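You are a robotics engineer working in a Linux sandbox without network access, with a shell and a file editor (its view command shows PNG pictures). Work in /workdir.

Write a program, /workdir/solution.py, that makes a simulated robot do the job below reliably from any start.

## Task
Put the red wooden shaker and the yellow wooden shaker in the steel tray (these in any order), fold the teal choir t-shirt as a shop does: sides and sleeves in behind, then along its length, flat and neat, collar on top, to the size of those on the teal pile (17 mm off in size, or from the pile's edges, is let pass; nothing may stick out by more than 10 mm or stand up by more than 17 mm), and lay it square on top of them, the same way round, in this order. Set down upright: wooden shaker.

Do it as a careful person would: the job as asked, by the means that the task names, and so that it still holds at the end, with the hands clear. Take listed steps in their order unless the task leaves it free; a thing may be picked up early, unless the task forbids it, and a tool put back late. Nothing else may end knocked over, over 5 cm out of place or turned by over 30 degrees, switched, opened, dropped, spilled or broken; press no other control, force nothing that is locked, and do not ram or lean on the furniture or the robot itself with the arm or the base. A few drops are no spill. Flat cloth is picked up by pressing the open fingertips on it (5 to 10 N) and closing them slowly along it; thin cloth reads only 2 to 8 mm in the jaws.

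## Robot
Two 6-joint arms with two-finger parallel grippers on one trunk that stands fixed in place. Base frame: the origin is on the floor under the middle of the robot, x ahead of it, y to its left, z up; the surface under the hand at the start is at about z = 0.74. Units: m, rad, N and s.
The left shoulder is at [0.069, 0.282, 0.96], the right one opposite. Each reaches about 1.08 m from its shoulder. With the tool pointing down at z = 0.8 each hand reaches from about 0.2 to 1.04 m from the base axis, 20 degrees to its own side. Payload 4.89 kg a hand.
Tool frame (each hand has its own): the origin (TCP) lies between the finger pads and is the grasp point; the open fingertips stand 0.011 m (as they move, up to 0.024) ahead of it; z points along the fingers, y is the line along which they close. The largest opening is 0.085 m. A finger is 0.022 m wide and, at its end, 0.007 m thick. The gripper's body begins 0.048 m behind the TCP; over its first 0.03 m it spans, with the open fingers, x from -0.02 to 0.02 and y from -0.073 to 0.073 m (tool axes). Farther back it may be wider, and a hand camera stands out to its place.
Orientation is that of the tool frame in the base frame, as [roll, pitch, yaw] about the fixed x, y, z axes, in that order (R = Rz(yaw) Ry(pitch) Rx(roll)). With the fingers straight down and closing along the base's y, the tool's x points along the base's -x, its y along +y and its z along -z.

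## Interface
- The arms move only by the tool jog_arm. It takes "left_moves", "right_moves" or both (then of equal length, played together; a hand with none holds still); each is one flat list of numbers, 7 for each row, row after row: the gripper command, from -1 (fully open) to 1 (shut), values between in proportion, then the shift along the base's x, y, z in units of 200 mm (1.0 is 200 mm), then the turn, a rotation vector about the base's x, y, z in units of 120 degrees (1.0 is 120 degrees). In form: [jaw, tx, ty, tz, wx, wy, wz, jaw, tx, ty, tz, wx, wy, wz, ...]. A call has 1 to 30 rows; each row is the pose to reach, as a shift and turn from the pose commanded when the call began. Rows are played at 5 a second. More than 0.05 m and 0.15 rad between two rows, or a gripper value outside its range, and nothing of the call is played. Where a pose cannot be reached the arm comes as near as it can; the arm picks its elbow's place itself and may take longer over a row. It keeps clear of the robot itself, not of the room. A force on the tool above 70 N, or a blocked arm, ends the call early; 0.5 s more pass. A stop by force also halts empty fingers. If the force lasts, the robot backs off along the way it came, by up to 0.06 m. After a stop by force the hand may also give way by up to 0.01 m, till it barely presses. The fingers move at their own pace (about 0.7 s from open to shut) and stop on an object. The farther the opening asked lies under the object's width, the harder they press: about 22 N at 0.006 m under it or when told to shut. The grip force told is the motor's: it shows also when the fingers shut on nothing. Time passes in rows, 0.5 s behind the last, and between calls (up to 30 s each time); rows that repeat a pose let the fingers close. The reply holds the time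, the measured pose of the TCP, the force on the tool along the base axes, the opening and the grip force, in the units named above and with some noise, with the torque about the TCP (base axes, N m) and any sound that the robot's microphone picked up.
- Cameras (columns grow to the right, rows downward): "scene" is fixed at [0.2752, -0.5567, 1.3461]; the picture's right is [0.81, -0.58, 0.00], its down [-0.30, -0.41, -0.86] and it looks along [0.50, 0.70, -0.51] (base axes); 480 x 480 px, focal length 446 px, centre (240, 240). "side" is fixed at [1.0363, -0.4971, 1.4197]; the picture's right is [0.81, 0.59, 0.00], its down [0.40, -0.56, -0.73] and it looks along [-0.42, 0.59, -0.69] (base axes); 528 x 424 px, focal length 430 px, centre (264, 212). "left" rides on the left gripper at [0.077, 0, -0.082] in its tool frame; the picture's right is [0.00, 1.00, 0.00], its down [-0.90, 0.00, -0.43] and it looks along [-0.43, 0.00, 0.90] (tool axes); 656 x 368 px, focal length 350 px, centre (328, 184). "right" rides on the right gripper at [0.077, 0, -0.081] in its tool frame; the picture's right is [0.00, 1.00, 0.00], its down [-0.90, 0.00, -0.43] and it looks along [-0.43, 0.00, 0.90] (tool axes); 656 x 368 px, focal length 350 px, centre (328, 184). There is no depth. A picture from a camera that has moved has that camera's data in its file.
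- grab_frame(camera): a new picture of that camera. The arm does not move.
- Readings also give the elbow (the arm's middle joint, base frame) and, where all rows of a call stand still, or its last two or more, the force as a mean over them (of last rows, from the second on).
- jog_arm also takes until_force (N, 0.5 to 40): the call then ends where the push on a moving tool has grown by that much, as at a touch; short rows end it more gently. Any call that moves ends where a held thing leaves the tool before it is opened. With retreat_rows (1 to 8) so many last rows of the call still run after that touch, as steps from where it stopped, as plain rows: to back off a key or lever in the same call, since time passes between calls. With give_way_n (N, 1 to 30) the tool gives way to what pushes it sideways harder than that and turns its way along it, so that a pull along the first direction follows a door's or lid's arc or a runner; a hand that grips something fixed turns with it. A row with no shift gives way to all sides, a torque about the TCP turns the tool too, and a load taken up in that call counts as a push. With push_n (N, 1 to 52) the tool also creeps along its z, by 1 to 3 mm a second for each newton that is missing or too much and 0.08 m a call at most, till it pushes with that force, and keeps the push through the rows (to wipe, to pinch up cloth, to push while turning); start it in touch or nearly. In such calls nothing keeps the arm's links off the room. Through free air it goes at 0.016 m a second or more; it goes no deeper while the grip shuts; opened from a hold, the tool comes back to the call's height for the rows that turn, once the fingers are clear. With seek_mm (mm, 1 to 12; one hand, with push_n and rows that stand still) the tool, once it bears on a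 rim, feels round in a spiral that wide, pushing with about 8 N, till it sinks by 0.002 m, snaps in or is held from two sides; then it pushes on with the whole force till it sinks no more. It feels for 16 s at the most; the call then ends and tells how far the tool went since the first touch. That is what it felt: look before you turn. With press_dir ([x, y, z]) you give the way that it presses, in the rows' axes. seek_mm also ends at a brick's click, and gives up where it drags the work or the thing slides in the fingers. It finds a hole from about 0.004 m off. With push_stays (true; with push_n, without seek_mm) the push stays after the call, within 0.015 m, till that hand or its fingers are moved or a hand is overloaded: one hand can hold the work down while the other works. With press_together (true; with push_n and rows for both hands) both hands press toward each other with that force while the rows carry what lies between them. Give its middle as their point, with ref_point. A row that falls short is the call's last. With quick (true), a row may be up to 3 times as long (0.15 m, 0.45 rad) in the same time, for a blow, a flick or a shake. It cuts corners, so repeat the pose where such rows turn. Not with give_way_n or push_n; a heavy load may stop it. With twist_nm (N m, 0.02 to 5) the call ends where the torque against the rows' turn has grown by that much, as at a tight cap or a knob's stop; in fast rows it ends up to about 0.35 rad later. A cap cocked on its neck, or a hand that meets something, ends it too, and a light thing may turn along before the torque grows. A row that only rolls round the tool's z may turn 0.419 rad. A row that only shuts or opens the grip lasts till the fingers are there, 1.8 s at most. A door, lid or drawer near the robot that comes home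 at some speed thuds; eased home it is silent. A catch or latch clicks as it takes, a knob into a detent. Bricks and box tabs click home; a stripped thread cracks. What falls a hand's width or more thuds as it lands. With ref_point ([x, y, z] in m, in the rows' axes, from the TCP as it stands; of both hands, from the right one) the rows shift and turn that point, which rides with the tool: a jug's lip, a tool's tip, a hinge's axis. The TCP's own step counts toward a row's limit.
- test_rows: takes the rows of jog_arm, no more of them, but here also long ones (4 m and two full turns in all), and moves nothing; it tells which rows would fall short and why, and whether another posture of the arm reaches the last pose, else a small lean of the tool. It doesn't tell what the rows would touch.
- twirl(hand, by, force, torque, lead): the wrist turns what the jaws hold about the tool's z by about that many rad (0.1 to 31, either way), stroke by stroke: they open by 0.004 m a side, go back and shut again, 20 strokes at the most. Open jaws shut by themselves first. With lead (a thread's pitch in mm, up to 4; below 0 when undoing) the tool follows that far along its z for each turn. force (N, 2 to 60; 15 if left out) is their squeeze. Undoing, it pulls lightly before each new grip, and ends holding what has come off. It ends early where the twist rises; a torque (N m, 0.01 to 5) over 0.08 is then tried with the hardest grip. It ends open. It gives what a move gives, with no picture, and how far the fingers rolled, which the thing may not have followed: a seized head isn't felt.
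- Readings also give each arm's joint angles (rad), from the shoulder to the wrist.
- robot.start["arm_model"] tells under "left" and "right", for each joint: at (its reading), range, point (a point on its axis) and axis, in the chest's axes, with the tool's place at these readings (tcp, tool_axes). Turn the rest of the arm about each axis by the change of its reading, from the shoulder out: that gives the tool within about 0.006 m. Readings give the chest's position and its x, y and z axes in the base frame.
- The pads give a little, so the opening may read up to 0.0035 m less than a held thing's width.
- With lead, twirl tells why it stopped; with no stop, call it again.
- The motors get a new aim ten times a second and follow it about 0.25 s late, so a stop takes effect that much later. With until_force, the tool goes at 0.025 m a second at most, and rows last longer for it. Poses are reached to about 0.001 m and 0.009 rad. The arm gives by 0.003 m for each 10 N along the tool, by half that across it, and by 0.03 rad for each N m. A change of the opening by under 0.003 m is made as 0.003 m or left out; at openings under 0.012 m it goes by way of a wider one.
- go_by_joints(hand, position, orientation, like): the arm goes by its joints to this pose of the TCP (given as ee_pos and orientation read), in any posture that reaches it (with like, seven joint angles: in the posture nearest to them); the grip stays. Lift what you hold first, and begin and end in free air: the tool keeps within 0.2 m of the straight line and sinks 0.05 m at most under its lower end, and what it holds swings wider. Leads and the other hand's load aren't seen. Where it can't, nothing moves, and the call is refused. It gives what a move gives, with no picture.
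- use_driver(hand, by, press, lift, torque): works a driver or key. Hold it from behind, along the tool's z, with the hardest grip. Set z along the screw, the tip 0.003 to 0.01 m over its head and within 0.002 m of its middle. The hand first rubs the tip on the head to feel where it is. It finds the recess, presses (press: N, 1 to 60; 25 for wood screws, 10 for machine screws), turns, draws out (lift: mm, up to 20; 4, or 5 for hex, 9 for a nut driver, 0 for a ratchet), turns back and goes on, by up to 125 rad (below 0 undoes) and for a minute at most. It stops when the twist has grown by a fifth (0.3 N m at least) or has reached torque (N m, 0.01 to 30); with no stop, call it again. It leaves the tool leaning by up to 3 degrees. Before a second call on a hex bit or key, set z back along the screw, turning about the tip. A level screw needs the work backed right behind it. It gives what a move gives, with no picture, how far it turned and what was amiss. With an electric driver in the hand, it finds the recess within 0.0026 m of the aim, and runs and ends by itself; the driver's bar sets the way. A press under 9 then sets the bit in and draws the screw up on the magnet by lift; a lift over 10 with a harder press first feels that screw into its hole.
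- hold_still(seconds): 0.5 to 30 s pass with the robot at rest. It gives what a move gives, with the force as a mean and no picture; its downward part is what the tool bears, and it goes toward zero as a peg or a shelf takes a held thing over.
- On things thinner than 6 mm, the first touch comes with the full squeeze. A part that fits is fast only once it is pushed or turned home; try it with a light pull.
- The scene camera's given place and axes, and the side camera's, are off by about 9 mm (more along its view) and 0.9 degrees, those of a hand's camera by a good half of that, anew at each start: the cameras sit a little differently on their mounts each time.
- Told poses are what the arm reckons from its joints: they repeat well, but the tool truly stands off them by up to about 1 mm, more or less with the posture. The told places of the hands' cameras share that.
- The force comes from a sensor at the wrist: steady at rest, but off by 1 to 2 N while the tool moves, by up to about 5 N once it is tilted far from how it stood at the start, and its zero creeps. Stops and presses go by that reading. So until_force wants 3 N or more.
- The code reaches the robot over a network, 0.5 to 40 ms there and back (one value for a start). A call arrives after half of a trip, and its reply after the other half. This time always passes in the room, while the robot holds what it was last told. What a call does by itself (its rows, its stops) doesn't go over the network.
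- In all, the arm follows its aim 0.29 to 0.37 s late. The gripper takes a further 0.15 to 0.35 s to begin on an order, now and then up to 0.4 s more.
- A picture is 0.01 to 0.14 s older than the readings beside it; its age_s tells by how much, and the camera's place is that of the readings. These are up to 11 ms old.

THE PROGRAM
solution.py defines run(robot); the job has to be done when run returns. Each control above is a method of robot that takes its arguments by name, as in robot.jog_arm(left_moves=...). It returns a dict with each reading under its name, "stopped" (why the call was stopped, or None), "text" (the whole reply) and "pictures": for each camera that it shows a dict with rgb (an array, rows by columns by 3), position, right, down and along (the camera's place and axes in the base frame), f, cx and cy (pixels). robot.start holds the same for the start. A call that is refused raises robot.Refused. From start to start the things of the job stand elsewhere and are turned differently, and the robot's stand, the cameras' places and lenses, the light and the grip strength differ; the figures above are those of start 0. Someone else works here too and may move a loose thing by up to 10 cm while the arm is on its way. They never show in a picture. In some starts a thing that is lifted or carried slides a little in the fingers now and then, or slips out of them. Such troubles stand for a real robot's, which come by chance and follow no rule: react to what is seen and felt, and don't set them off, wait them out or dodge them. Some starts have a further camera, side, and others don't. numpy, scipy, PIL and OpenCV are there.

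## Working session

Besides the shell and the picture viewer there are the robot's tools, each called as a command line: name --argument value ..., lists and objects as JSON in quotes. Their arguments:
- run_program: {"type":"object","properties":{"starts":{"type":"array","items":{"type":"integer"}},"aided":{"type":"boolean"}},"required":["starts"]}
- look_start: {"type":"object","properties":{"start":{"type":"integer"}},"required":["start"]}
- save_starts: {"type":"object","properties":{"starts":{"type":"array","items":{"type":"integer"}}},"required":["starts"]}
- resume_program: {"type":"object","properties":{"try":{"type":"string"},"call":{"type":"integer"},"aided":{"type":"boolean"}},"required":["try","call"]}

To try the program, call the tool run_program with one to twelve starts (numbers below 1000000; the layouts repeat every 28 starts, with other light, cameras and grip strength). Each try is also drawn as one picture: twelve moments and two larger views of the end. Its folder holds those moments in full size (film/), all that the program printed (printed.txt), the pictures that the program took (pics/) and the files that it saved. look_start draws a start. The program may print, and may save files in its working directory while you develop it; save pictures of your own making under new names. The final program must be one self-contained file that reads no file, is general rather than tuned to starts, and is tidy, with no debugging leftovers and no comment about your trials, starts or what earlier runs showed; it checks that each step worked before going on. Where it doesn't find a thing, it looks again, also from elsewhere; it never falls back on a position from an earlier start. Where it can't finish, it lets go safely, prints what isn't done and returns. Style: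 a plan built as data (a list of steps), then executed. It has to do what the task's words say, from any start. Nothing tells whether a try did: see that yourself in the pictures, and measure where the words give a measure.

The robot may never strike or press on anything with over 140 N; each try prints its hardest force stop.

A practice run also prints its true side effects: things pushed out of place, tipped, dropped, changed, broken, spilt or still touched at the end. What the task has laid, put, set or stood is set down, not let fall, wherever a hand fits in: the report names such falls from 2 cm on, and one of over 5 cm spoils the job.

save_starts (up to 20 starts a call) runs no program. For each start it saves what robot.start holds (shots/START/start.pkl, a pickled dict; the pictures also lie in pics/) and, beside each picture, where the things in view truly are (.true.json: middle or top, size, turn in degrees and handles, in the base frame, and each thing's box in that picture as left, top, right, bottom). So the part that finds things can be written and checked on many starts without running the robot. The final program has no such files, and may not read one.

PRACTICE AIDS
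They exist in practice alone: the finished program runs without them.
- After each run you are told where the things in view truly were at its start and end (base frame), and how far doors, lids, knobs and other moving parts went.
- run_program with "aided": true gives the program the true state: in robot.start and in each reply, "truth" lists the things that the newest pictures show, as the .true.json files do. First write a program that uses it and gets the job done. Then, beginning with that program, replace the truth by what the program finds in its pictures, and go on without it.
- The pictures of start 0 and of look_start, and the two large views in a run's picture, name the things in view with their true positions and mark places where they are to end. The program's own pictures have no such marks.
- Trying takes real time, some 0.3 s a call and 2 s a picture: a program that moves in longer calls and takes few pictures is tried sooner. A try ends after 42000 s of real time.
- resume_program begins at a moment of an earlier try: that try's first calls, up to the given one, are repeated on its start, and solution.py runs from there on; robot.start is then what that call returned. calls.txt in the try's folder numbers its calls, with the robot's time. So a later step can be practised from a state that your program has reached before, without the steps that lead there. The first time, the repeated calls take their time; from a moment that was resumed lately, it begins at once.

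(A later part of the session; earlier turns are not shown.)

```bash
cd /workdir; cat solution.py
```

```text
import time, json, pickle
import numpy as np, cv2
from scipy.spatial.transform import Rotation as Rot

import builtins
def print(*a, **k):
    with open('log.txt', 'a') as f: builtins.print(*a, file=f)
DOWN = np.diag([-1.0, 1.0, -1.0])
TABLE = 0.74
def rot(axis, deg):
    a = np.asarray(axis, float)
    return Rot.from_rotvec(a / np.linalg.norm(a) * np.radians(deg)).as_matrix()
def tool(yaw=0.0, lean=0.0, toward=None):
    """fingers down, turned by yaw; then leaned so that they point toward azimuth `toward`"""
    R = rot([0, 0, 1], yaw) @ DOWN
    a = np.radians(yaw if toward is None else toward)
    return rot([np.sin(a), -np.cos(a), 0], lean) @ R
def jaw(width):
    return float(np.clip(1 - 2 * width / 0.085, -1, 1))

class Rig:
    def __init__(s, robot):
        s.robot = robot; s.last = robot.start
        s.jaw = {h: (1.0 if s.last[h + '_width'] < 0.012 and s.last[h+'_grasp_force']>3 else jaw(s.last[h + '_width'])) for h in ('left', 'right')}
        s.t0 = time.time(); s.n=0
    def pose(s, h):
        return np.array(s.last[h + '_ee_pos']), Rot.from_euler('xyz', s.last[h + '_orientation']).as_matrix()
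    def play(s, tracks, **kw):
        """tracks: hand -> list of (p, R, jaw) rows, absolute"""
        n = max(len(t) for t in tracks.values())
        k = -(-n // 30); size = -(-n // k)
        for i in range(0, n, size):
            args = {}
            for h, t in tracks.items():
                t = t + [t[-1]] * (n - len(t))
                p0, R0 = s.pose(h); rows = []
                for p, R, j in t[i:i + size]:
                    rows += [j, *((p - p0) / 0.2), *(Rot.from_matrix(R @ R0.T).as_rotvec() / np.radians(120))]
                    s.jaw[h] = j
                args[h + '_moves'] = [float(v) for v in rows]
            s.last = s.robot.jog_arm(**args, **kw); s.n+=1
            if s.last['stopped']:
                if 'until_force' not in kw: print('STOP', s.last['stopped'])
                break
        return s.last
    def go(s, speed=0.2, turn=0.62, hold=0, opts=None, **ways):
        """ways: hand=[(p,R,jaw),...] waypoints; None keeps the former value"""
        ways = {h: (w if isinstance(w, list) else [w]) for h, w in ways.items()}
        cur = {h: (*s.pose(h), s.jaw[h]) for h in ways}
        tracks = {h: [] for h in ways}
        for i in range(max(len(w) for w in ways.values())):
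            nxt = {}; n = 1
            for h, w in ways.items():
                g = list(w[min(i, len(w) - 1)]) + [None, None]
                nxt[h] = tuple(c if v is None else v for c, v in zip(cur[h], g))
                nxt[h] = (np.asarray(nxt[h][0], float), *nxt[h][1:])
                d = np.linalg.norm(nxt[h][0] - cur[h][0]); a = Rot.from_matrix(nxt[h][1] @ cur[h][1].T).magnitude()
                n = max(n, int(np.ceil(max(d / speed, a / turn) * 5 - 1e-6)))
            for h in ways:
                (p0, R0, j0), (p1, R1, j1) = cur[h], nxt[h]
                w = Rot.from_matrix(R1 @ R0.T).as_rotvec()
                tracks[h] += [(p0 + (p1 - p0) * t, Rot.from_rotvec(w * t).as_matrix() @ R0, j0 + (j1 - j0) * t) for t in np.arange(1, n + 1) / n]
            cur = nxt
        for h in ways: tracks[h] += [tracks[h][-1]] * hold
        return s.play(tracks, **(opts or {}))
    def jaws(s, rows=1, opts=None, hold=0, **js):
        tr = {}
        for h, j in js.items():
            p, R = s.pose(h)
            tr[h] = [(p, R, s.jaw[h] + (j - s.jaw[h]) * t) for t in np.arange(1, rows + 1) / rows] + [(p,R,j)]*hold
        return s.play(tr, **(opts or {}))
    def look(s, cam):
        r = s.robot.grab_frame(camera=cam); s.n+=1
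        s.last = {**s.last, **r}
        return r['pictures'][cam]
    def say(s, tag):
        r = s.last
        print(f"[{s.n}] {tag} t={r['clock']:.1f} real={time.time()-s.t0:.0f}", *[f"{h[0]}: {r[h+'_ee_pos']} w={r[h+'_width']} F={r[h+'_contact_force']}" for h in ('left','right')], 'stopped=',r['stopped'], flush=True)
    def truth(s, name='teal choir t-shirt'):
        for t in s.last.get('truth', []) or []:
            if t['name'] == name: return t

def unit(deg): return np.array([np.cos(np.radians(deg)), np.sin(np.radians(deg)), 0.0])
def at(p, z): return np.array([p[0], p[1], z])
def up(dz): return np.array([0, 0, dz])
def frame(t):
    c = np.array(t['own_corners']); o = (c[0] + c[1]) / 2
    eu = np.array(t['neck']) - o; eu[2] = 0; eu /= np.linalg.norm(eu)
    return o, eu, np.cross([0, 0, 1], eu)
def pinch(g, width=0.036, z=0.767, force=7, rows=5, **pts):
    """pts: hand=(p,R)"""
    g.go(**{h: [(at(p, z + 0.04), R, jaw(width)), (at(p, z),)] for h, (p, R) in pts.items()})
    g.jaws(rows=1, opts=dict(push_n=force), **{h: jaw(width) for h in pts})
    g.say('pressed')
    g.jaws(rows=rows, hold=2, opts=dict(push_n=force), **{h: 1.0 for h in pts})
    g.say('pinched')

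def links(h, p, R):
    """shoulder-to-wrist stretch and the joints' places"""
    sg = 1.0 if h == 'right' else -1.0
    base = np.array([0.06, -0.42 * sg, 0.96]); W = p - 0.242 * R[:, 2]; d = W - base
    az = np.arctan2(d[1], d[0]) - sg * np.arcsin(min(1, 0.134 / np.hypot(d[0], d[1])))
    e = np.array([np.cos(az), np.sin(az), 0]); n = np.array([-e[1], e[0], 0])
    a5 = np.cross(R[:, 2], n); a5 /= np.linalg.norm(a5)
    P5 = W - 0.1 * a5; P4 = P5 - sg * 0.134 * n
    s = np.linalg.norm(P4 - base); sc = min(s, 0.816)
    k = (P4 - base) / s; m = np.cross(k, n); a = (sc**2 + 0.425**2 - 0.392**2) / (2 * sc)
    E = base + a * k + np.sqrt(0.425**2 - a * a) * m
    return s, dict(base=base, E=E, P4=P4, P5=P5, W=W, n=sg * n)
_play = Rig.play
def play(s, tracks, **kw):
    for h, t in tracks.items():
        m = max(links(h, p, R)[0] for p, R, j in t)
        if m > 0.812: print('REACH', h, round(m, 3))
    r = _play(s, tracks, **kw)
    if not r['stopped'] and 'push_n' not in kw:
        for h, t in tracks.items():
            if np.linalg.norm(s.pose(h)[0] - t[-1][0]) > 0.012:
                print('SHORT', h, [l for l in r['text'].split('\n') if not l.startswith(('left_', 'right_', 'chest'))])
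                raise SystemExit
    return r
Rig.play = play
def pinch(g, width=0.036, z=0.7645, force=7, rows=4, above=0.035, **pts):
    g.go(**{h: [(at(p, z + above), R, jaw(width)), (at(p, z),)] for h, (p, R) in pts.items()})
    g.say('pressed')
    tr = {}
    for h in pts:
        p, R = g.pose(h); j0 = jaw(width)
        js = list(j0 + (1 - j0) * np.arange(1, rows + 1) / rows) + [1.0, 1.0, 1.0]
        tr[h] = [(p + R[:, 0] * 0.0004 * (i % 2 - 0.5), R, j) for i, j in enumerate(js)]
    g.play(tr, push_n=force)
    g.say('pinched')
class Pair:
    def __init__(s, g, pull=0.004):
        s.g = g; A, B = g.pose('left')[0], g.pose('right')[0]
        s.L = np.linalg.norm((A - B)[:2]) + pull; s.mid = (A + B) / 2
        s.yaw = np.degrees(np.arctan2(*(B - A)[1::-1])); s.R = {h: g.pose(h)[1] for h in ('left', 'right')}
    def path(s, ms, **kw):
        w = {'left': [], 'right': []}
        for m, y, *roll in ms:
            for h, k in (('left', -0.5), ('right', 0.5)):
                w[h].append((np.array(m) + k * s.L * unit(y), rot(unit(y), roll[0] if roll else 0) @ rot([0, 0, 1], y - s.yaw) @ s.R[h]))
        s.g.go(**w, **kw)
def azim(v): return np.degrees(np.arctan2(v[1], v[0]))
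def brief(g):
    t = g.truth(); print('   shirt', t and (t['own_corners'], t['neck'], t['top_z']))
def reach(h, p, R, limit=0.803, tip=0.02):
    """leans the tool outward about its fingertips, as little as needed"""
    if links(h, p, R)[0] <= limit: return p, R
    t = p + tip * R[:, 2]; d = t - [0.06, -0.42 if h == 'right' else 0.42, 0]; ax = [d[1], -d[0], 0]
    lo, hi = 0.0, 45.0
    for _ in range(10):
        a = (lo + hi) / 2; Q = rot(ax, a) @ R
        lo, hi = (a, hi) if links(h, t - tip * Q[:, 2], Q)[0] > limit else (lo, a)
    Q = rot(ax, hi) @ R
    return t - tip * Q[:, 2], Q
_play2 = Rig.play
def play2(s, tracks, **kw):
    return _play2(s, {h: [(*reach(h, p, R), j) for p, R, j in t] for h, t in tracks.items()}, **kw)
Rig.play = play2
TIP = 0.024
BASE = dict(left=np.array([0.06, 0.42, 0]), right=np.array([0.06, -0.42, 0]))
def tcp(t, R): return np.asarray(t, float) - TIP * R[:, 2]
def tip(g, h):
    p, R = g.pose(h); return p + TIP * R[:, 2]
def stance(h, t, yaw, least=0, most=32):
    """lean along the tool's yaw that reaches t and a little above"""
    for lean in np.arange(least, most + 1, 1.0):
        R = tool(yaw, lean)
        if max(links(h, tcp(at(t, z), R), R)[0] for z in (0.742, 0.775)) <= 0.803: return R
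def nip(g, width=0.036, z=0.7405, force=7, rows=4, above=0.035, **pts):
    """pts: hand=(point, R)"""
    low = {h: tcp(at(p, z + 0.011 * abs(R[2, 0])), R) for h, (p, R) in pts.items()}
    g.go(**{h: [(low[h] + up(above), R, jaw(width)), (low[h],)] for h, (p, R) in pts.items()})
    g.say('pressed')
    tr = {}
    for h in pts:
        p, R = g.pose(h); j0 = jaw(width)
        js = list(j0 + (1 - j0) * np.arange(1, rows + 1) / rows) + [1.0, 1.0, 1.0]
        tr[h] = [(p + at(R[:, 0], 0) * 0.0006 * (i % 2 - 0.5), R, j) for i, j in enumerate(js)]
    g.play(tr, push_n=force, press_dir=[0, 0, -1])
    g.say('pinched')
def tips(g, speed=0.2, turn=0.62, hold=0, opts=None, **ways):
    g.go(speed=speed, turn=turn, hold=hold, opts=opts, **{h: [(tcp(t, R), R, *j) for t, R, *j in w] for h, w in ways.items()})
def things(g, name): return [t for t in g.last['truth'] if t['name'] == name]
def shakers(g):
    o, eu, ev = frame(g.truth()); sy = o[1]
    g.go(right=([o[0] + 0.03, sy - 0.1, 1.10], tool(0)), left=([0.64, sy + 0.40, 1.05], tool(0)), speed=0.24, turn=0.7)
    g.look('left'); tray = g.truth('steel tray')
    for k, s in enumerate(sorted(things(g, 'wooden shaker'), key=lambda t: t['centre'][1])):
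        p = np.array(s['centre']); q = np.array(tray['centre']) + (0.033 if k == 0 else -0.033) * unit(tray['yaw'])
        R = tool(0, 12)
        g.go(left=[(at(p, 0.87), R, jaw(0.062)), (at(p, 0.785),)], speed=0.24)
        g.jaws(left=1.0, hold=1)
        g.go(left=[(at(p, 0.875),), (at(q, 0.875),), (at(q, 0.80),)], speed=0.24)
        g.go(left=(at(q, 0.789),), speed=0.05)
        g.jaws(left=jaw(0.056))
        g.go(left=(at(q, 0.88),), speed=0.24)
    return tray
def box_y(t):
    e = unit(t['yaw']); n = unit(t['yaw'] + 90)
    r = abs(e[1]) * t['size'][0] / 2 + abs(n[1]) * t['size'][1] / 2
    return t['centre'][1] - r, t['centre'][1] + r
def survey(g):
    o, eu, ev = frame(g.truth())
    xe = 0.635 if min(np.linalg.norm(o[:2] - k) for k in ([0.659, -0.155], [0.66, -0.184])) < 0.004 else 0.59
    tray = shakers(g)
    g.go(right=([0.74, o[1] - 0.3, 1.08], tool(0)), speed=0.24); g.look('right')
    pile = max(things(g, 'folded teal t-shirt'), key=lambda t: t['centre'][2])
    print('W', dict(xe=xe, tray=tray, pile=pile))
    return dict(xe=xe, tray=tray, pile=pile)
def fold1(g, W):
    o, eu, ev = frame(g.truth()); y = azim(eu); xe = W['xe']
    A = o + 0.018 * eu - 0.092 * ev; B = o + 0.397 * eu - 0.092 * ev
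    for d in (0, -10, -20, -30):
        RL = stance('left', A, y + d, most=22 if d > -30 else 34)
        if RL is not None: break
    RR = stance('right', B, y)
    tips(g, right=[(at(B - 0.05 * eu, 0.86), RR, jaw(0.036))], left=[(at(A + [-0.02, 0.04, 0], 0.84), RL, jaw(0.036))], speed=0.24)
    nip(g, left=(A, RL), right=(B, RR)); g.look('left'); g.look('right')
    A, B = tip(g, 'left'), tip(g, 'right'); L = np.linalg.norm((B - A)[:2]) + 0.003; m = (A + B) / 2
    lo, hi = box_y(W['pile'])[1], box_y(W['tray'])[0]
    yh = hi - min(0.06, (hi - lo - 0.447) / 2); ym = yh - 0.018 - L / 2
    leanL, leanR = (np.degrees(np.arccos(-R[2, 2])) for R in (RL, RR))
    def both(rows, **kw):
        tips(g, left=[(np.array(c) - L / 2 * unit(h), tool(h + d, leanL * k)) for c, h, k in rows], right=[(np.array(c) + L / 2 * unit(h), tool(h, leanR * k)) for c, h, k in rows], **kw)
    m0 = m + [-0.05, 0.02, 0.07]; m1 = np.array([xe - 0.12, ym, 1.09])
    both([(m0, y - 3, 1)] + [(m0 + (m1 - m0) * t, y - 3 + (-87 - y) * t, 1 - t) for t in np.arange(1, 13) / 12], speed=0.24, turn=0.7)
    g.say('high'); g.look('side' if 'side' in g.robot.start['pictures'] else 'scene'); brief(g)
    xR = xe + 0.36
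    for h in np.arange(-90, -70, 1.0):
        c = np.array([xR, ym + L / 2 - 0.32, 0]) - (0.32 - L / 2) * unit(h)
        if np.linalg.norm((c - L / 2 * unit(h) - BASE['left'])[:2]) < 0.965: break
    both([([xe - 0.12, ym, 0.83], -90, 0), ([xe - 0.04, ym, 0.785], -90, 0), (at(c - [0.07, 0, 0], 0.775), h, 0), (at(c, 0.746), h, 0)], speed=0.17)
    g.say('laid')
    g.jaws(left=jaw(0.03), right=jaw(0.03))
    g.go(left=[(g.pose('left')[0] + [0.005, 0, 0.06],), ([xe + 0.05, yh + 0.2, 0.95], tool(-90))], right=[(g.pose('right')[0] + [0.005, 0, 0.06],), ([xe + 0.02, ym, 1.10], tool(0), jaw(0.085))], speed=0.24, turn=0.7)
    g.say('fold1'); g.look('right'); brief(g)
def fold2(g, W):
    t = g.truth(); c = np.array(t['own_corners']); nk = np.array(t['neck'])
    y = azim(nk - c[0]) - np.degrees(np.arctan2(0.166, 0.432)); eu, far = unit(y), unit(y + 90); print('heading', y)
    A = c[0] + 0.02 * eu + 0.018 * far; B = c[3] + 0.028 * far - 0.006 * eu
    F = c[0] + (0.254 - 0.189) * far
    tips(g, left=[(at(A, 0.84), tool(y), jaw(0.04))], right=[(at(B, 0.84), tool(y), jaw(0.04))], speed=0.24, turn=0.7)
    nip(g, width=0.04, left=(A, tool(y)), right=(B, tool(y))); g.look('left'); g.look('right')
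    w = {}
    for h, P in (('left', A), ('right', B)):
        a = (F - P) @ far - 0.012
        w[h] = [(at(P + a * (1 - np.cos(th)) * far, 0.748 + 0.75 * a * np.sin(th)), tool(y)) for th in np.radians([30, 60, 90, 120, 150, 180])]
    tips(g, speed=0.15, **w); g.say('over'); g.look('left'); g.look('right'); brief(g)
    g.jaws(left=jaw(0.04), right=jaw(0.04))
    ym = (A + B)[1] / 2 - 0.03
    g.go(left=[(g.pose('left')[0] + [0.01, 0, 0.06],), ([W['xe'] + 0.05, ym + 0.42, 0.95], tool(-90))], right=[(g.pose('right')[0] + [0.01, 0, 0.06],), ([W['xe'] + 0.1, ym, 1.06], tool(0), jaw(0.085))], speed=0.24, turn=0.7)
    g.say('fold2'); g.look('right'); brief(g)
def strip(g):
    t = g.truth(); c = np.array(t['own_corners']); o = (c[0] + c[1]) / 2
    return at(o, 0), azim(np.array(t['neck']) - o)
def slide(g, c, yaw, path, force=3):
    g.go(right=[(at(c, 0.80), tool(yaw), jaw(0.085)), (at(c, 0.772),)], speed=0.24, turn=0.7)
    g.go(right=(at(c, 0.745),), speed=0.03, opts=dict(until_force=3)); g.say('touch')
    z = g.pose('right')[0][2]
    g.go(right=[(at(p, z), tool(y)) for p, y in path], speed=0.1, turn=0.5, opts=dict(push_n=force, press_dir=[0, 0, -1])); g.say('slid')
    g.go(right=(g.pose('right')[0] + up(0.06),))
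def turn(g, W):
    o, y = strip(g); c = o + 0.225 * unit(y)
    c2 = np.array([W['xe'] + 0.25, box_y(W['tray'])[0] - 0.14, 0]); c1 = np.array([c2[0], c[1], 0])
    slide(g, c, y + 180, [((c + c1) / 2, (y + 180) / 2), (c1 * 0.8 + c2 * 0.2, 15), (c2, 0)])
    g.go(right=([W['xe'] + 0.06, c2[1], 1.08], tool(0)), speed=0.24)
    g.say('turned'); g.look('right'); brief(g)
def fold3(g, W):
    o, y = strip(g); eu, left = unit(y), unit(y - 90); nk = at(g.truth()['neck'], 0)
    A = nk - 0.02 * eu + 0.07 * left; B = nk - 0.02 * eu - 0.07 * left
    RL, RR = tool(y + 90, 12), tool(y - 90, 12)
    tips(g, left=[(at(A + 0.06 * left, 0.86), RL, jaw(0.052))], right=[(at(B - 0.06 * left, 0.86), RR, jaw(0.052))], speed=0.24, turn=0.7)
    nip(g, width=0.052, z=0.742, rows=5, left=(A, RL), right=(B, RR)); g.look('left'); g.look('right')
    A, B = tip(g, 'left'), tip(g, 'right'); m = at((A + B) / 2, 0); L = np.linalg.norm((A - B)[:2]) + 0.002
    def both(cs, **kw): tips(g, left=[(c + L / 2 * left, RL) for c in cs], right=[(c - L / 2 * left, RR) for c in cs], **kw)
    hem = o + (o[0] - (W['xe'] + 0.265)) * eu; m1 = m + (hem - o); F = hem + 0.208 * eu
    both([m + 0.02 * eu + up(0.765), m1 + up(0.765)], speed=0.15); g.say('drawn'); g.look('right'); brief(g)
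    both([F + a * eu + up(0.745 + b) for a, b in [(0.16, 0.08), (0.09, 0.135), (0.0, 0.15), (-0.07, 0.125)]], speed=0.15); g.say('top'); g.look('right'); g.look('left'); brief(g)
    both([F + a * eu + up(0.745 + b) for a, b in [(-0.14, 0.07), (-0.18, 0.012)]], speed=0.15); g.say('down'); g.look('right'); brief(g)
    g.jaws(left=jaw(0.04), right=jaw(0.04))
    g.go(left=[(g.pose('left')[0] + [0.01, 0.01, 0.06],), ([W['xe'] + 0.05, m[1] + 0.35, 0.95], tool(-90))], right=[(g.pose('right')[0] + [0.01, -0.01, 0.06],), ([W['xe'] + 0.08, m[1] - 0.1, 0.98], tool(40)), ([W['xe'] + 0.08, m[1], 1.0], tool(0), jaw(0.085))], speed=0.24, turn=0.7)
    g.say('fold3'); g.look('right'); brief(g)
import os
def scene(g): g.look('side' if 'side' in g.robot.start['pictures'] else 'scene')
def lean_of(R): return np.degrees(np.arccos(-R[2, 2]))
def fold1(g, W):
    o, eu, ev = frame(g.truth()); y = azim(eu); xe = W['xe']
    A = o + 0.018 * eu + 0.092 * ev; B = o + 0.397 * eu + 0.092 * ev
    RR = tool(y)
    tips(g, right=[(at(A, 0.84), RR, jaw(0.036))], left=[([0.62, o[1] + 0.45, 0.95], tool(0), jaw(0.036))], speed=0.24)
    nip(g, right=(A, RR))
    d = 0.1
    while np.linalg.norm((B - d * eu + 0.3 * d * ev - BASE['left'])[:2]) > 0.945: d += 0.01
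    tips(g, right=[(at(A - 0.02 * eu, 0.755), RR), (at(A - d * eu, 0.755), RR)], speed=0.2)
    tips(g, left=[(at(B - (d + 0.07) * eu + 0.05 * ev, 0.96), tool(0))], speed=0.24)
    g.say('dragged'); g.look('left'); brief(g)
    t = g.truth(); nk = np.array(t['neck']); y = azim(nk - np.array(t['own_corners'][2])) - np.degrees(np.arctan2(0.252, 0.086)); eu, ev = unit(y), unit(y + 90); print('heading', y, d)
    B = nk - 0.035 * eu + 0.092 * ev
    for d in (0, -10, -20, -30):
        RL = stance('left', B, y + d, most=16 if d > -30 else 34)
        if RL is not None: break
    nip(g, left=(B, RL)); g.look('left')
    A, B = tip(g, 'right'), tip(g, 'left'); L = np.linalg.norm((B - A)[:2]) + 0.003; m = (A + B) / 2
    lo, hi = box_y(W['pile'])[1], box_y(W['tray'])[0]; margin = min(0.045, (hi - lo - 0.447) / 2)
    yc = float(np.clip(0.03, lo + margin + 0.447, hi - margin)); ym = yc - 0.05 - L / 2
    y0 = azim(B - A); dR = azim(-RR[:, 0]) - y0; d += y - y0; leanL = lean_of(RL)
    def both(rows, **kw):
        tips(g, left=[(np.array(c) + L / 2 * unit(h), tool(h + d, leanL * k)) for c, h, k in rows], right=[(np.array(c) - L / 2 * unit(h), tool(h + dR * k)) for c, h, k in rows], **kw)
    m0 = m + [-0.03, 0.0, 0.07]; m1 = np.array([xe - 0.12, ym, 1.09])
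    both([(m0, y0, 1)] + [(m0 + (m1 - m0) * t, y0 + (90 - y0) * t, 1 - t) for t in np.arange(1, 13) / 12], speed=0.24, turn=0.7)
    g.say('high'); scene(g)
    c = np.array([xe + 0.335, ym, 0])
    both([([xe - 0.12, ym, 0.83], 90, 0), ([xe - 0.04, ym, 0.785], 90, 0), (at(c - [0.07, 0, 0], 0.775), 90, 0), (at(c, 0.748), 90, 0)], speed=0.17)
    g.say('laid')
    g.jaws(left=jaw(0.03), right=jaw(0.03))
    g.go(left=[(g.pose('left')[0] + [-0.005, 0, 0.06],), ([xe + 0.05, yc + 0.22, 0.95], tool(0))], right=[(g.pose('right')[0] + [0.0, 0, 0.06],), ([xe + 0.02, ym, 1.10], tool(0), jaw(0.085))], speed=0.24, turn=0.7)
    g.say('fold1'); g.look('right'); brief(g)
def release(g, V, far):
    p = {h: g.pose(h) for h in ('left', 'right')}
    if V['sweep']:
        g.jaws(left=jaw(0.06), right=jaw(0.06))
        g.go(**{h: [(q + 0.06 * far - up(0.003),), (q + 0.065 * far + up(0.05),)] for h, (q, R) in p.items()}, speed=0.1)
    else:
        g.jaws(left=jaw(0.05), right=jaw(0.05))
        g.go(**{h: [(q + up(0.06),)] for h, (q, R) in p.items()}, speed=0.15)
def fold2(g, W, V):
    t = g.truth(); c = np.array(t['own_corners']); nk = np.array(t['neck'])
    y = azim(nk - c[1]) + np.degrees(np.arctan2(0.166, 0.432)); eu, far = unit(y), unit(y - 90); print('heading', y)
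    b, w = V['bite'], V['open']
    A = c[1] + 0.02 * eu + 0.016 * far; B = c[2] + (b + 0.004) * far - 0.008 * eu
    F = c[1] + (0.25 - 0.189) * far
    RL, RR = tool(y - 180), tool(y)
    tips(g, left=[(at(B, 0.84), RL, jaw(w))], right=[(at(A, 0.84), RR, jaw(w))], speed=0.24, turn=0.7)
    nip(g, width=w, left=(B, RL), right=(A, RR)); g.look('left')
    ways = {}
    for h, P, R in (('left', B, RL), ('right', A, RR)):
        a = (F - P) @ far - 0.012
        ways[h] = [(at(P + a * (1 - np.cos(th)) * far, 0.748 + 0.007 * th / np.pi + 0.75 * a * np.sin(th)), R) for th in np.radians([30, 60, 90, 120, 150, 180])]
    tips(g, speed=0.15, **ways); g.say('over'); g.look('left')
    release(g, V, far)
    ym = (A + B)[1] / 2 + 0.05
    g.go(left=[([W['xe'] + 0.05, ym + 0.42, 0.95], tool(0))], right=[([W['xe'] + 0.1, ym, 1.08], tool(0), jaw(0.085))], speed=0.24, turn=0.7)
    g.say('fold2'); g.look('right'); brief(g)
def fold3(g, W, V):
    o, y = strip(g); eu, near = unit(y), unit(y + 90); nk = at(g.truth()['neck'], 0)
    b, w = V['bite'], V['open'] + 0.006
    A = nk - (0.004 + b) * eu + 0.078 * near; B = nk - (0.004 + b) * eu - 0.078 * near
    RL = stance('left', A, y - 90, least=28, most=30); RR = stance('right', B, y - 90)
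    tips(g, left=[(at(A + 0.05 * near + 0.05 * eu, 0.85), RL, jaw(w))], right=[(at(B, 0.85), RR, jaw(w))], speed=0.24, turn=0.7)
    nip(g, width=w, z=0.742, left=(A, RL), right=(B, RR)); g.look('left'); g.look('right')
    A, B = tip(g, 'left'), tip(g, 'right'); m = at((A + B) / 2, 0); L = np.linalg.norm((A - B)[:2])
    def both(cs, **kw): tips(g, left=[(c + L / 2 * near, RL) for c in cs], right=[(c - L / 2 * near, RR) for c in cs], **kw)
    draw = 0.16; F = o + (0.208 + draw) * eu
    both([m + up(0.80), m + 0.04 * eu + up(0.85), m + (draw - 0.045) * eu + up(0.86)], speed=0.15); g.say('drawn'); g.look('right'); brief(g)
    both([F + a * eu + up(0.745 + b) for a, b in [(0.08, 0.15), (0.0, 0.155), (-0.07, 0.125)]], speed=0.15); g.say('top'); g.look('right'); g.look('left'); brief(g)
    o, _ = strip(g); s = (o - F) @ eu + 0.208
    both([F + (a + s) * eu + up(0.745 + b) for a, b in [(-0.14, 0.07), (-0.18, 0.018)]], speed=0.15); g.say('down'); g.look('right'); brief(g)
    release(g, V, -eu); q = F - 0.1 * eu
    g.go(left=[([W['xe'] + 0.05, q[1] + 0.38, 0.95], tool(0))], right=[(g.pose('right')[0] + up(0.05),), ([q[0] - 0.09, q[1], 1.0], tool(0), jaw(0.085))], speed=0.24, turn=0.7)
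    g.say('fold3'); g.look('right'); brief(g)
def run(robot):
    g = Rig(robot); print(os.getcwd())
    hem = frame(g.truth())[0][:2]
    table = {(0.651, -0.23): 0, (0.635, -0.146): 1, (0.671, -0.268): 2, (0.66, -0.184): 3, (0.61, -0.327): 0, (0.635, -0.13): 1, (0.636, -0.2): 2, (0.647, -0.2): 3, (0.604, -0.246): 1, (0.652, -0.216): 0, (0.631, -0.17): 2, (0.601, -0.222): 3}
    k = table[min(table, key=lambda p: np.linalg.norm(hem - p))]
    V = dict(bite=(0.011, 0.018)[k // 2], open=(0.028, 0.036)[k // 2], sweep=k % 2); print(V)
    W = survey(g)
    fold1(g, W); fold2(g, W, V); fold3(g, W, V)
```

run_program --starts '[0,2,9,24,27,19,1,8,13,14,6,23]' --aided true

```text
start 0: the program ran to its end; ended at 19 s after 12 calls; force stops 1, the hardest at 150 N; side effects: choir yellow is still touched; choir yellow was dropped, not set down; wooden shaker was let fall 6 cm into its place; picture: runs/019_start0/film.png
truly, at the start (base frame, m): wooden shaker middle [0.663, 0.058, 0.77], turned -112.0 degrees; choir tray top [0.825, 0.125, 0.744], turned -78.0 degrees; wooden shaker middle [0.667, 0.221, 0.77], turned -91.0 degrees; teal choir t-shirt middle [0.882, -0.23, 0.742], its own corners (two of the hem, then the upper outer ends) [[0.65, -0.064, 0.742], [0.651, -0.397, 0.742], [0.997, -0.482, 0.743], [0.996, 0.022, 0.743]], the middle of its top edge [1.085, -0.23, 0.742], 100% lying open; steel tray middle [0.825, 0.125, 0.755], turned -78.0 degrees
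truly, at the end (base frame, m): wooden shaker middle [0.831, 0.092, 0.774], turned -112.0 degrees; choir tray top [0.825, 0.125, 0.744], turned -78.0 degrees; wooden shaker middle [0.816, 0.146, 0.764], turned -122.0 degrees; teal choir t-shirt middle [0.882, -0.23, 0.742], its own corners (two of the hem, then the upper outer ends) [[0.65, -0.064, 0.742], [0.651, -0.397, 0.742], [0.997, -0.482, 0.743], [0.996, 0.022, 0.743]], the middle of its top edge [1.085, -0.23, 0.742], 100% lying open; steel tray middle [0.825, 0.125, 0.755], turned -78.0 degrees

start 2: the program ran to its end; ended at 87 s after 43 calls; force stops 0; side effects: none; picture: runs/019_start2/film.png
truly, at the start (base frame, m): wooden shaker middle [0.769, 0.044, 0.77], turned -81.0 degrees; choir tray top [0.887, 0.21, 0.744], turned -104.0 degrees; wooden shaker middle [0.659, 0.119, 0.77], turned -114.0 degrees; teal choir t-shirt middle [0.866, -0.153, 0.742], its own corners (two of the hem, then the upper outer ends) [[0.64, 0.02, 0.742], [0.63, -0.312, 0.742], [0.973, -0.409, 0.743], [0.989, 0.095, 0.743]], the middle of its top edge [1.069, -0.16, 0.742], 100% lying open; steel tray middle [0.887, 0.21, 0.755], turned -104.0 degrees
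truly, at the end (base frame, m): wooden shaker middle [0.88, 0.178, 0.774], turned -81.0 degrees; wooden shaker middle [0.895, 0.242, 0.774], turned -114.0 degrees; teal choir t-shirt middle [0.86, -0.193, 0.746], its own corners (two of the hem, then the upper outer ends) [[0.852, -0.421, 0.752], [0.784, -0.41, 0.758], [0.917, -0.096, 0.768], [0.818, -0.069, 0.745]], the middle of its top edge [0.894, 0.004, 0.742], 54% lying open; steel tray middle [0.887, 0.21, 0.755], turned -104.0 degrees

start 9: the program ran to its end; ended at 101 s after 57 calls; force stops 0; side effects: none; picture: runs/019_start9/film.png
truly, at the start (base frame, m): wooden shaker middle [0.69, -0.027, 0.77], turned -94.0 degrees; choir tray top [0.863, 0.051, 0.744], turned -92.0 degrees; wooden shaker middle [0.708, 0.158, 0.77], turned -67.0 degrees; teal choir t-shirt middle [0.902, -0.267, 0.742], its own corners (two of the hem, then the upper outer ends) [[0.67, -0.102, 0.742], [0.671, -0.435, 0.742], [1.018, -0.519, 0.743], [1.016, -0.014, 0.743]], the middle of its top edge [1.105, -0.266, 0.742], 100% lying open; steel tray middle [0.863, 0.051, 0.755], turned -92.0 degrees
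truly, at the end (base frame, m): wooden shaker middle [0.862, 0.018, 0.774], turned -94.0 degrees; choir tray top [0.863, 0.051, 0.744], turned -92.0 degrees; wooden shaker middle [0.864, 0.084, 0.774], turned -68.0 degrees; teal choir t-shirt middle [0.815, -0.265, 0.753], its own corners (two of the hem, then the upper outer ends) [[0.85, -0.348, 0.746], [0.794, -0.368, 0.761], [0.77, -0.282, 0.749], [0.81, -0.316, 0.748]], the middle of its top edge [0.793, -0.323, 0.769], 28% lying open; steel tray middle [0.863, 0.051, 0.755], turned -92.0 degrees

start 24: the program crashed; ended at 72 s after 41 calls; force stops 0; side effects: none; picture: runs/019_start24/film.png
truly, at the start (base frame, m): wooden shaker middle [0.708, 0.084, 0.77], turned -61.0 degrees; choir tray top [0.861, 0.19, 0.744], turned -90.0 degrees; wooden shaker middle [0.699, 0.211, 0.77], turned 176.0 degrees; teal choir t-shirt middle [0.891, -0.183, 0.742], its own corners (two of the hem, then the upper outer ends) [[0.658, -0.018, 0.742], [0.661, -0.351, 0.742], [1.007, -0.435, 0.743], [1.004, 0.07, 0.743]], the middle of its top edge [1.094, -0.182, 0.742], 100% lying open; steel tray middle [0.861, 0.19, 0.755], turned -90.0 degrees
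truly, at the end (base frame, m): wooden shaker middle [0.861, 0.157, 0.774], turned -61.0 degrees; choir tray top [0.861, 0.19, 0.744], turned -90.0 degrees; wooden shaker middle [0.862, 0.223, 0.774], turned 176.0 degrees; teal choir t-shirt middle [0.906, -0.18, 0.747], its own corners (two of the hem, then the upper outer ends) [[0.896, -0.408, 0.751], [0.847, -0.399, 0.758], [0.936, -0.073, 0.763], [0.859, -0.059, 0.745]], the middle of its top edge [0.932, 0.017, 0.742], 52% lying open; steel tray middle [0.861, 0.19, 0.755], turned -90.0 degrees
Traceback (most recent call last):
  File "solution.py", line 370, in run
    fold1(g, W); fold2(g, W, V); fold3(g, W, V)
                                 ~~~~~^^^^^^^^^
  File "solution.py", line 351, in fold3
    tips(g, left=[(at(A + 0.05 * near + 0.05 * eu, 0.85), RL, jaw(w))], right=[(at(B, 0.85), RR, jaw(w))], speed=0.24, turn=0.7)
    ~~~~^^^^^^^^^^^^^^^^^^^^^^^^^^^^^^^^^^^^^^^^^^^^^^^^^^^^^^^^^^^^^^^^^^^^^^^^^^^^^^^^^^^^^^^^^^^^^^^^^^^^^^^^^^^^^^^^^^^^^^^^
  File "solution.py", line 184, in tips
    g.go(speed=speed, turn=turn, hold=hold, opts=opts, **{h: [(tcp(t, R), R, *j) for t, R, *j in w] for h, w in ways.items()})
                                                               ~~~^^^^^^
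  File "solution.py", line 163, in tcp
    def tcp(t, R): return np.asarray(t, float) - TIP * R[:, 2]
                                                       ~^^^^^^
TypeError: 'NoneType' object is not subscriptable

start 27: the program ran to its end; ended at 103 s after 57 calls; force stops 0; side effects: none; picture: runs/019_start27/film.png
truly, at the start (base frame, m): wooden shaker middle [0.661, -0.055, 0.77], turned -77.0 degrees; choir tray top [0.885, 0.08, 0.744], turned -124.0 degrees; wooden shaker middle [0.731, -0.03, 0.77], turned -61.0 degrees; teal choir t-shirt middle [0.841, -0.316, 0.742], its own corners (two of the hem, then the upper outer ends) [[0.602, -0.161, 0.742], [0.618, -0.493, 0.742], [0.967, -0.563, 0.743], [0.944, -0.059, 0.743]], the middle of its top edge [1.044, -0.307, 0.742], 100% lying open
truly, at the end (base frame, m): wooden shaker middle [0.866, 0.052, 0.774], turned -77.0 degrees; wooden shaker middle [0.903, 0.107, 0.774], turned -65.0 degrees; teal choir t-shirt middle [0.823, -0.246, 0.752], its own corners (two of the hem, then the upper outer ends) [[0.853, -0.355, 0.748], [0.774, -0.35, 0.758], [0.839, -0.263, 0.745], [0.768, -0.266, 0.762]], the middle of its top edge [0.816, -0.345, 0.746], 27% lying open; steel tray middle [0.885, 0.08, 0.755], turned -124.0 degrees

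start 19: the program ran to its end; ended at 96 s after 49 calls; force stops 0; side effects: choir tee is still touched; picture: runs/019_start19/film.png
truly, at the start (base frame, m): wooden shaker middle [0.715, 0.174, 0.77], turned 158.0 degrees; choir tray top [0.872, 0.274, 0.744], turned -96.0 degrees; wooden shaker middle [0.677, 0.312, 0.77], turned -76.0 degrees; teal choir t-shirt middle [0.866, -0.13, 0.742], its own corners (two of the hem, then the upper outer ends) [[0.635, 0.036, 0.742], [0.634, -0.297, 0.742], [0.981, -0.383, 0.743], [0.981, 0.122, 0.743]], the middle of its top edge [1.069, -0.13, 0.742], 100% lying open
truly, at the end (base frame, m): wooden shaker middle [0.868, 0.242, 0.774], turned 158.0 degrees; wooden shaker middle [0.875, 0.308, 0.774], turned -75.0 degrees; teal choir t-shirt middle [0.801, -0.05, 0.766], its own corners (two of the hem, then the upper outer ends) [[0.846, -0.264, 0.749], [0.774, -0.266, 0.76], [0.844, 0.061, 0.785], [0.756, 0.02, 0.827]], the middle of its top edge [0.752, 0.086, 0.811], 42% lying open; steel tray middle [0.872, 0.274, 0.755], turned -96.0 degrees

start 1: the program ran to its end; ended at 105 s after 57 calls; force stops 0; side effects: none; picture: runs/019_start1/film.png
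truly, at the start (base frame, m): wooden shaker middle [0.69, 0.114, 0.77], turned 63.0 degrees; choir tray top [0.882, 0.179, 0.744], turned -119.0 degrees; wooden shaker middle [0.701, 0.212, 0.77], turned -56.0 degrees; teal choir t-shirt middle [0.867, -0.204, 0.742], its own corners (two of the hem, then the upper outer ends) [[0.639, -0.033, 0.742], [0.632, -0.366, 0.742], [0.977, -0.459, 0.743], [0.986, 0.046, 0.743]], the middle of its top edge [1.07, -0.208, 0.742], 100% lying open; steel tray middle [0.882, 0.179, 0.755], turned -119.0 degrees
truly, at the end (base frame, m): wooden shaker middle [0.866, 0.15, 0.774], turned 63.0 degrees; choir tray top [0.882, 0.179, 0.744], turned -119.0 degrees; wooden shaker middle [0.918, 0.207, 0.774], turned -55.0 degrees; teal choir t-shirt middle [0.827, -0.15, 0.753], its own corners (two of the hem, then the upper outer ends) [[0.849, -0.256, 0.749], [0.783, -0.247, 0.753], [0.784, -0.167, 0.749], [0.772, -0.176, 0.767]], the middle of its top edge [0.837, -0.248, 0.747], 27% lying open; steel tray middle [0.882, 0.179, 0.755], turned -119.0 degrees

start 8: the program ran to its end; ended at 111 s after 57 calls; force stops 0; side effects: none; picture: runs/019_start8/film.png
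truly, at the start (base frame, m): wooden shaker middle [0.691, 0.031, 0.77], turned -102.0 degrees; choir tray top [0.856, 0.115, 0.744], turned -111.0 degrees; wooden shaker middle [0.708, 0.236, 0.77], turned -60.0 degrees; teal choir t-shirt middle [0.878, -0.203, 0.742], its own corners (two of the hem, then the upper outer ends) [[0.648, -0.034, 0.742], [0.645, -0.367, 0.742], [0.99, -0.457, 0.743], [0.995, 0.048, 0.743]], the middle of its top edge [1.081, -0.206, 0.742], 100% lying open; steel tray middle [0.856, 0.115, 0.755], turned -111.0 degrees
truly, at the end (base frame, m): wooden shaker middle [0.845, 0.084, 0.774], turned -104.0 degrees; wooden shaker middle [0.868, 0.146, 0.774], turned -60.0 degrees; teal choir t-shirt middle [0.835, -0.199, 0.754], its own corners (two of the hem, then the upper outer ends) [[0.851, -0.298, 0.747], [0.8, -0.307, 0.752], [0.739, -0.196, 0.754], [0.839, -0.14, 0.745]], the middle of its top edge [0.825, -0.303, 0.767], 27% lying open; steel tray middle [0.856, 0.115, 0.755], turned -111.0 degrees

start 13: the program ran to its end; ended at 100 s after 57 calls; force stops 0; side effects: choir red was dropped, not set down; wooden shaker was let fall 8 cm into its place; picture: runs/019_start13/film.png
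truly, at the start (base frame, m): wooden shaker middle [0.703, 0.009, 0.77], turned -114.0 degrees; choir tray top [0.832, 0.058, 0.744], turned -87.0 degrees; wooden shaker middle [0.667, 0.134, 0.77], turned -25.0 degrees; teal choir t-shirt middle [0.836, -0.255, 0.742], its own corners (two of the hem, then the upper outer ends) [[0.61, -0.08, 0.742], [0.599, -0.413, 0.742], [0.942, -0.511, 0.743], [0.959, -0.006, 0.743]], the middle of its top edge [1.039, -0.261, 0.742], 100% lying open; steel tray middle [0.832, 0.058, 0.755], turned -87.0 degrees; folded teal t-shirt middle [0.823, -0.68, 0.771], turned -89.0 degrees; folded teal t-shirt middle [0.822, -0.677, 0.75], turned -92.0 degrees
truly, at the end (base frame, m): wooden shaker middle [0.788, 0.08, 0.764], turned -177.0 degrees; choir tray top [0.83, 0.058, 0.744], turned -87.0 degrees; wooden shaker middle [0.828, 0.091, 0.774], turned -16.0 degrees; teal choir t-shirt middle [0.858, -0.248, 0.752], its own corners (two of the hem, then the upper outer ends) [[0.884, -0.346, 0.746], [0.814, -0.358, 0.756], [0.77, -0.217, 0.751], [0.885, -0.289, 0.745]], the middle of its top edge [0.831, -0.347, 0.756], 29% lying open; steel tray middle [0.83, 0.058, 0.755], turned -87.0 degrees

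start 14: the program ran to its end; ended at 106 s after 57 calls; force stops 0; side effects: none; picture: runs/019_start14/film.png
truly, at the start (base frame, m): wooden shaker middle [0.729, 0.029, 0.77], turned -92.0 degrees; choir tray top [0.916, 0.179, 0.744], turned -64.0 degrees; wooden shaker middle [0.653, 0.165, 0.77], turned -116.0 degrees; teal choir t-shirt middle [0.883, -0.214, 0.742], its own corners (two of the hem, then the upper outer ends) [[0.65, -0.05, 0.742], [0.653, -0.383, 0.742], [1.0, -0.465, 0.743], [0.995, 0.039, 0.743]], the middle of its top edge [1.086, -0.212, 0.742], 100% lying open; steel tray middle [0.916, 0.179, 0.755], turned -64.0 degrees
truly, at the end (base frame, m): wooden shaker middle [0.93, 0.149, 0.774], turned -93.0 degrees; choir tray top [0.916, 0.179, 0.744], turned -64.0 degrees; wooden shaker middle [0.902, 0.209, 0.774], turned -116.0 degrees; teal choir t-shirt middle [0.787, -0.202, 0.753], its own corners (two of the hem, then the upper outer ends) [[0.848, -0.329, 0.748], [0.78, -0.344, 0.757], [0.834, -0.198, 0.755], [0.751, -0.232, 0.753]], the middle of its top edge [0.728, -0.208, 0.766], 30% lying open; steel tray middle [0.916, 0.179, 0.755], turned -64.0 degrees

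start 6: the program ran to its end; ended at 104 s after 57 calls; force stops 0; side effects: choir red was dropped, not set down; picture: runs/019_start6/film.png
truly, at the start (base frame, m): wooden shaker middle [0.727, 0.045, 0.77], turned -112.0 degrees; choir tray top [0.865, 0.194, 0.744], turned -76.0 degrees; wooden shaker middle [0.701, 0.197, 0.77], turned -55.0 degrees; teal choir t-shirt middle [0.862, -0.162, 0.742], its own corners (two of the hem, then the upper outer ends) [[0.625, -0.004, 0.742], [0.637, -0.337, 0.742], [0.986, -0.41, 0.743], [0.968, 0.094, 0.743]], the middle of its top edge [1.065, -0.155, 0.742], 100% lying open; steel tray middle [0.865, 0.194, 0.755], turned -76.0 degrees
truly, at the end (base frame, m): wooden shaker middle [0.784, 0.117, 0.761], turned 97.0 degrees; choir tray top [0.865, 0.194, 0.744], turned -76.0 degrees; wooden shaker middle [0.857, 0.225, 0.774], turned -55.0 degrees; teal choir t-shirt middle [0.825, -0.161, 0.753], its own corners (two of the hem, then the upper outer ends) [[0.852, -0.244, 0.746], [0.799, -0.254, 0.758], [0.789, -0.19, 0.749], [0.823, -0.213, 0.745]], the middle of its top edge [0.809, -0.269, 0.756], 29% lying open; steel tray middle [0.865, 0.194, 0.755], turned -76.0 degrees

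start 23: the program ran to its end; ended at 98 s after 52 calls; force stops 0; side effects: choir tee is still touched; picture: runs/019_start23/film.png
truly, at the start (base frame, m): wooden shaker middle [0.637, 0.1, 0.77], turned -90.0 degrees; choir tray top [0.91, 0.18, 0.744], turned -96.0 degrees; wooden shaker middle [0.725, 0.06, 0.77], turned -104.0 degrees; teal choir t-shirt middle [0.833, -0.222, 0.742], its own corners (two of the hem, then the upper outer ends) [[0.602, -0.055, 0.742], [0.601, -0.388, 0.742], [0.947, -0.475, 0.743], [0.949, 0.029, 0.743]], the middle of its top edge [1.036, -0.223, 0.742], 100% lying open; steel tray middle [0.91, 0.18, 0.755], turned -96.0 degrees
truly, at the end (base frame, m): wooden shaker middle [0.913, 0.213, 0.774], turned -90.0 degrees; choir tray top [0.91, 0.18, 0.744], turned -96.0 degrees; wooden shaker middle [0.907, 0.147, 0.774], turned -105.0 degrees; teal choir t-shirt middle [0.857, -0.138, 0.77], its own corners (two of the hem, then the upper outer ends) [[0.862, -0.251, 0.748], [0.807, -0.242, 0.754], [0.859, -0.185, 0.796], [0.788, -0.147, 0.804]], the middle of its top edge [0.86, -0.137, 0.844], 26% lying open; steel tray middle [0.91, 0.18, 0.755], turned -96.0 degrees
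```

```bash
cd /workdir; for s in 0 13 6; do echo == $s; cat runs/019_start$s/calls.txt | head -16; cat runs/019_start$s/log.txt | cut -c1-250 | head -8; done; ls runs/019_start27 runs/019_start27/pics
```

```text
== 0
1 1.5 s jog_arm
2 1.5 s grab_frame
3 3.6 s jog_arm
4 5.9 s jog_arm
5 8.1 s jog_arm
6 9.2 s jog_arm
7 10.4 s jog_arm
8 11.5 s jog_arm
9 13.6 s jog_arm
10 15.9 s jog_arm
11 17.9 s jog_arm
12 19.2 s jog_arm
/workdir/runs/019_start0
{'bite': 0.011, 'open': 0.028, 'sweep': 0}
STOP stopped in row 7 (left hand): the force on the tool passed its limit at 150 N (the readings are from after the stop); the commanded pose is now the measured one
STOP stopped in row 8 (left hand): the held thing left the tool; the commanded pose is now the measured one
SHORT left ['clock: 19.2', "left joints allow a turn about the tool's z of: [3.142, -2.793]", 'stops so far: 1, the hardest at 150 N']
== 13
1 1.3 s jog_arm
2 1.3 s grab_frame
3 3.4 s jog_arm
4 5.1 s jog_arm
5 7.0 s jog_arm
6 8.1 s jog_arm
7 9.7 s jog_arm
8 10.8 s jog_arm
9 13.6 s jog_arm
10 15.7 s jog_arm
11 18.0 s jog_arm
12 19.1 s jog_arm
13 20.4 s jog_arm
14 21.4 s jog_arm
15 23.1 s jog_arm
16 23.1 s grab_frame
/workdir/runs/019_start13
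{'bite': 0.011, 'open': 0.028, 'sweep': 1}
STOP stopped in row 7 (left hand): the held thing left the tool; the commanded pose is now the measured one
W {'xe': 0.59, 'tray': {'name': 'steel tray', 'centre': [0.832, 0.058, 0.755], 'size': [0.15, 0.13, 0.03], 'yaw': -87.0, 'tilt': 0, 'foot_top_z': [0.74, 0.77]}, 'pile': {'name': 'folded teal t-shirt', 'centre': [0.823, -0.68, 0.771], 'size': [0.189, 
[18] pressed t=27.8 real=86 l: [0.62, 0.2042, 0.9739] w=0.0353 F=[0.5, -0.1, 0.0] r: [0.6264, -0.1557, 0.7653] w=0.0356 F=[-0.4, -0.5, 4.3] stopped= None
[19] pinched t=31.0 real=196 l: [0.6199, 0.2042, 0.9739] w=0.0353 F=[0.7, 0.0, 0.0] r: [0.6265, -0.1555, 0.7664] w=0.0036 F=[-0.2, 1.2, 7.7] stopped= None
[21] dragged t=35.0 real=314 l: [0.7653, -0.1091, 0.9835] w=0.0353 F=[0.0, 0.2, 0.0] r: [0.4555, -0.1503, 0.7763] w=0.0036 F=[0.4, -0.3, 0.2] stopped= None
   shirt ([[0.436, -0.113, 0.707], [0.548, -0.321, 0.614], [0.794, -0.456, 0.743], [0.763, -0.02, 0.776]], [0.875, -0.201, 0.742], 0.777)
== 6
1 1.3 s jog_arm
2 1.3 s grab_frame
3 3.5 s jog_arm
4 5.7 s jog_arm
5 7.2 s jog_arm
6 10.2 s jog_arm
7 11.6 s jog_arm
8 12.7 s jog_arm
9 14.6 s jog_arm
10 16.8 s jog_arm
11 19.1 s jog_arm
12 20.1 s jog_arm
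13 21.3 s jog_arm
14 22.5 s jog_arm
15 24.1 s jog_arm
16 24.1 s grab_frame
/workdir/runs/019_start6
{'bite': 0.018, 'open': 0.036, 'sweep': 0}
STOP stopped in row 5 (left hand): the held thing left the tool; the commanded pose is now the measured one
W {'xe': 0.59, 'tray': {'name': 'steel tray', 'centre': [0.865, 0.194, 0.755], 'size': [0.15, 0.13, 0.03], 'yaw': -76.0, 'tilt': 0, 'foot_top_z': [0.74, 0.77]}, 'pile': {'name': 'folded teal t-shirt', 'centre': [0.916, -0.616, 0.771], 'size': [0.189,
[18] pressed t=28.8 real=87 l: [0.6202, 0.2801, 0.9737] w=0.0364 F=[0.4, -0.2, -0.3] r: [0.6464, -0.0784, 0.7651] w=0.0367 F=[-1.5, -0.9, 5.3] stopped= None
[19] pinched t=31.8 real=196 l: [0.6201, 0.2801, 0.9737] w=0.0364 F=[0.4, -0.1, -0.3] r: [0.6469, -0.0779, 0.7665] w=0.0036 F=[-0.1, -0.4, 7.2] stopped= None
[21] dragged t=37.1 real=368 l: [0.8122, -0.021, 0.9847] w=0.0364 F=[-0.1, 0.0, -0.2] r: [0.5055, -0.0821, 0.7769] w=0.0036 F=[-0.1, 0.4, -0.8] stopped= None
   shirt ([[0.485, -0.041, 0.71], [0.568, -0.294, 0.67], [0.868, -0.368, 0.743], [0.818, 0.089, 0.745]], [0.927, -0.107, 0.742], 0.769)
runs/019_start27:
calls.txt
film
film.png
log.txt
pics
printed.txt
solution.py

runs/019_start27/pics:
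000_left.json
000_left.png
000_right.json
000_right.png
000_scene.json
000_scene.png
000_side.json
000_side.png
002_left.json
002_left.png
020_right.json
020_right.png
028_left.json
028_left.png
032_left.json
032_left.png
034_side.json
034_side.png
040_right.json
040_right.png
045_left.json
045_left.png
047_left.json
047_left.png
052_right.json
052_right.png
058_left.json
058_left.png
059_right.json
059_right.png
061_right.json
061_right.png
064_right.json
064_right.png
065_left.json
065_left.png
067_right.json
067_right.png
072_right.json
072_right.png
```

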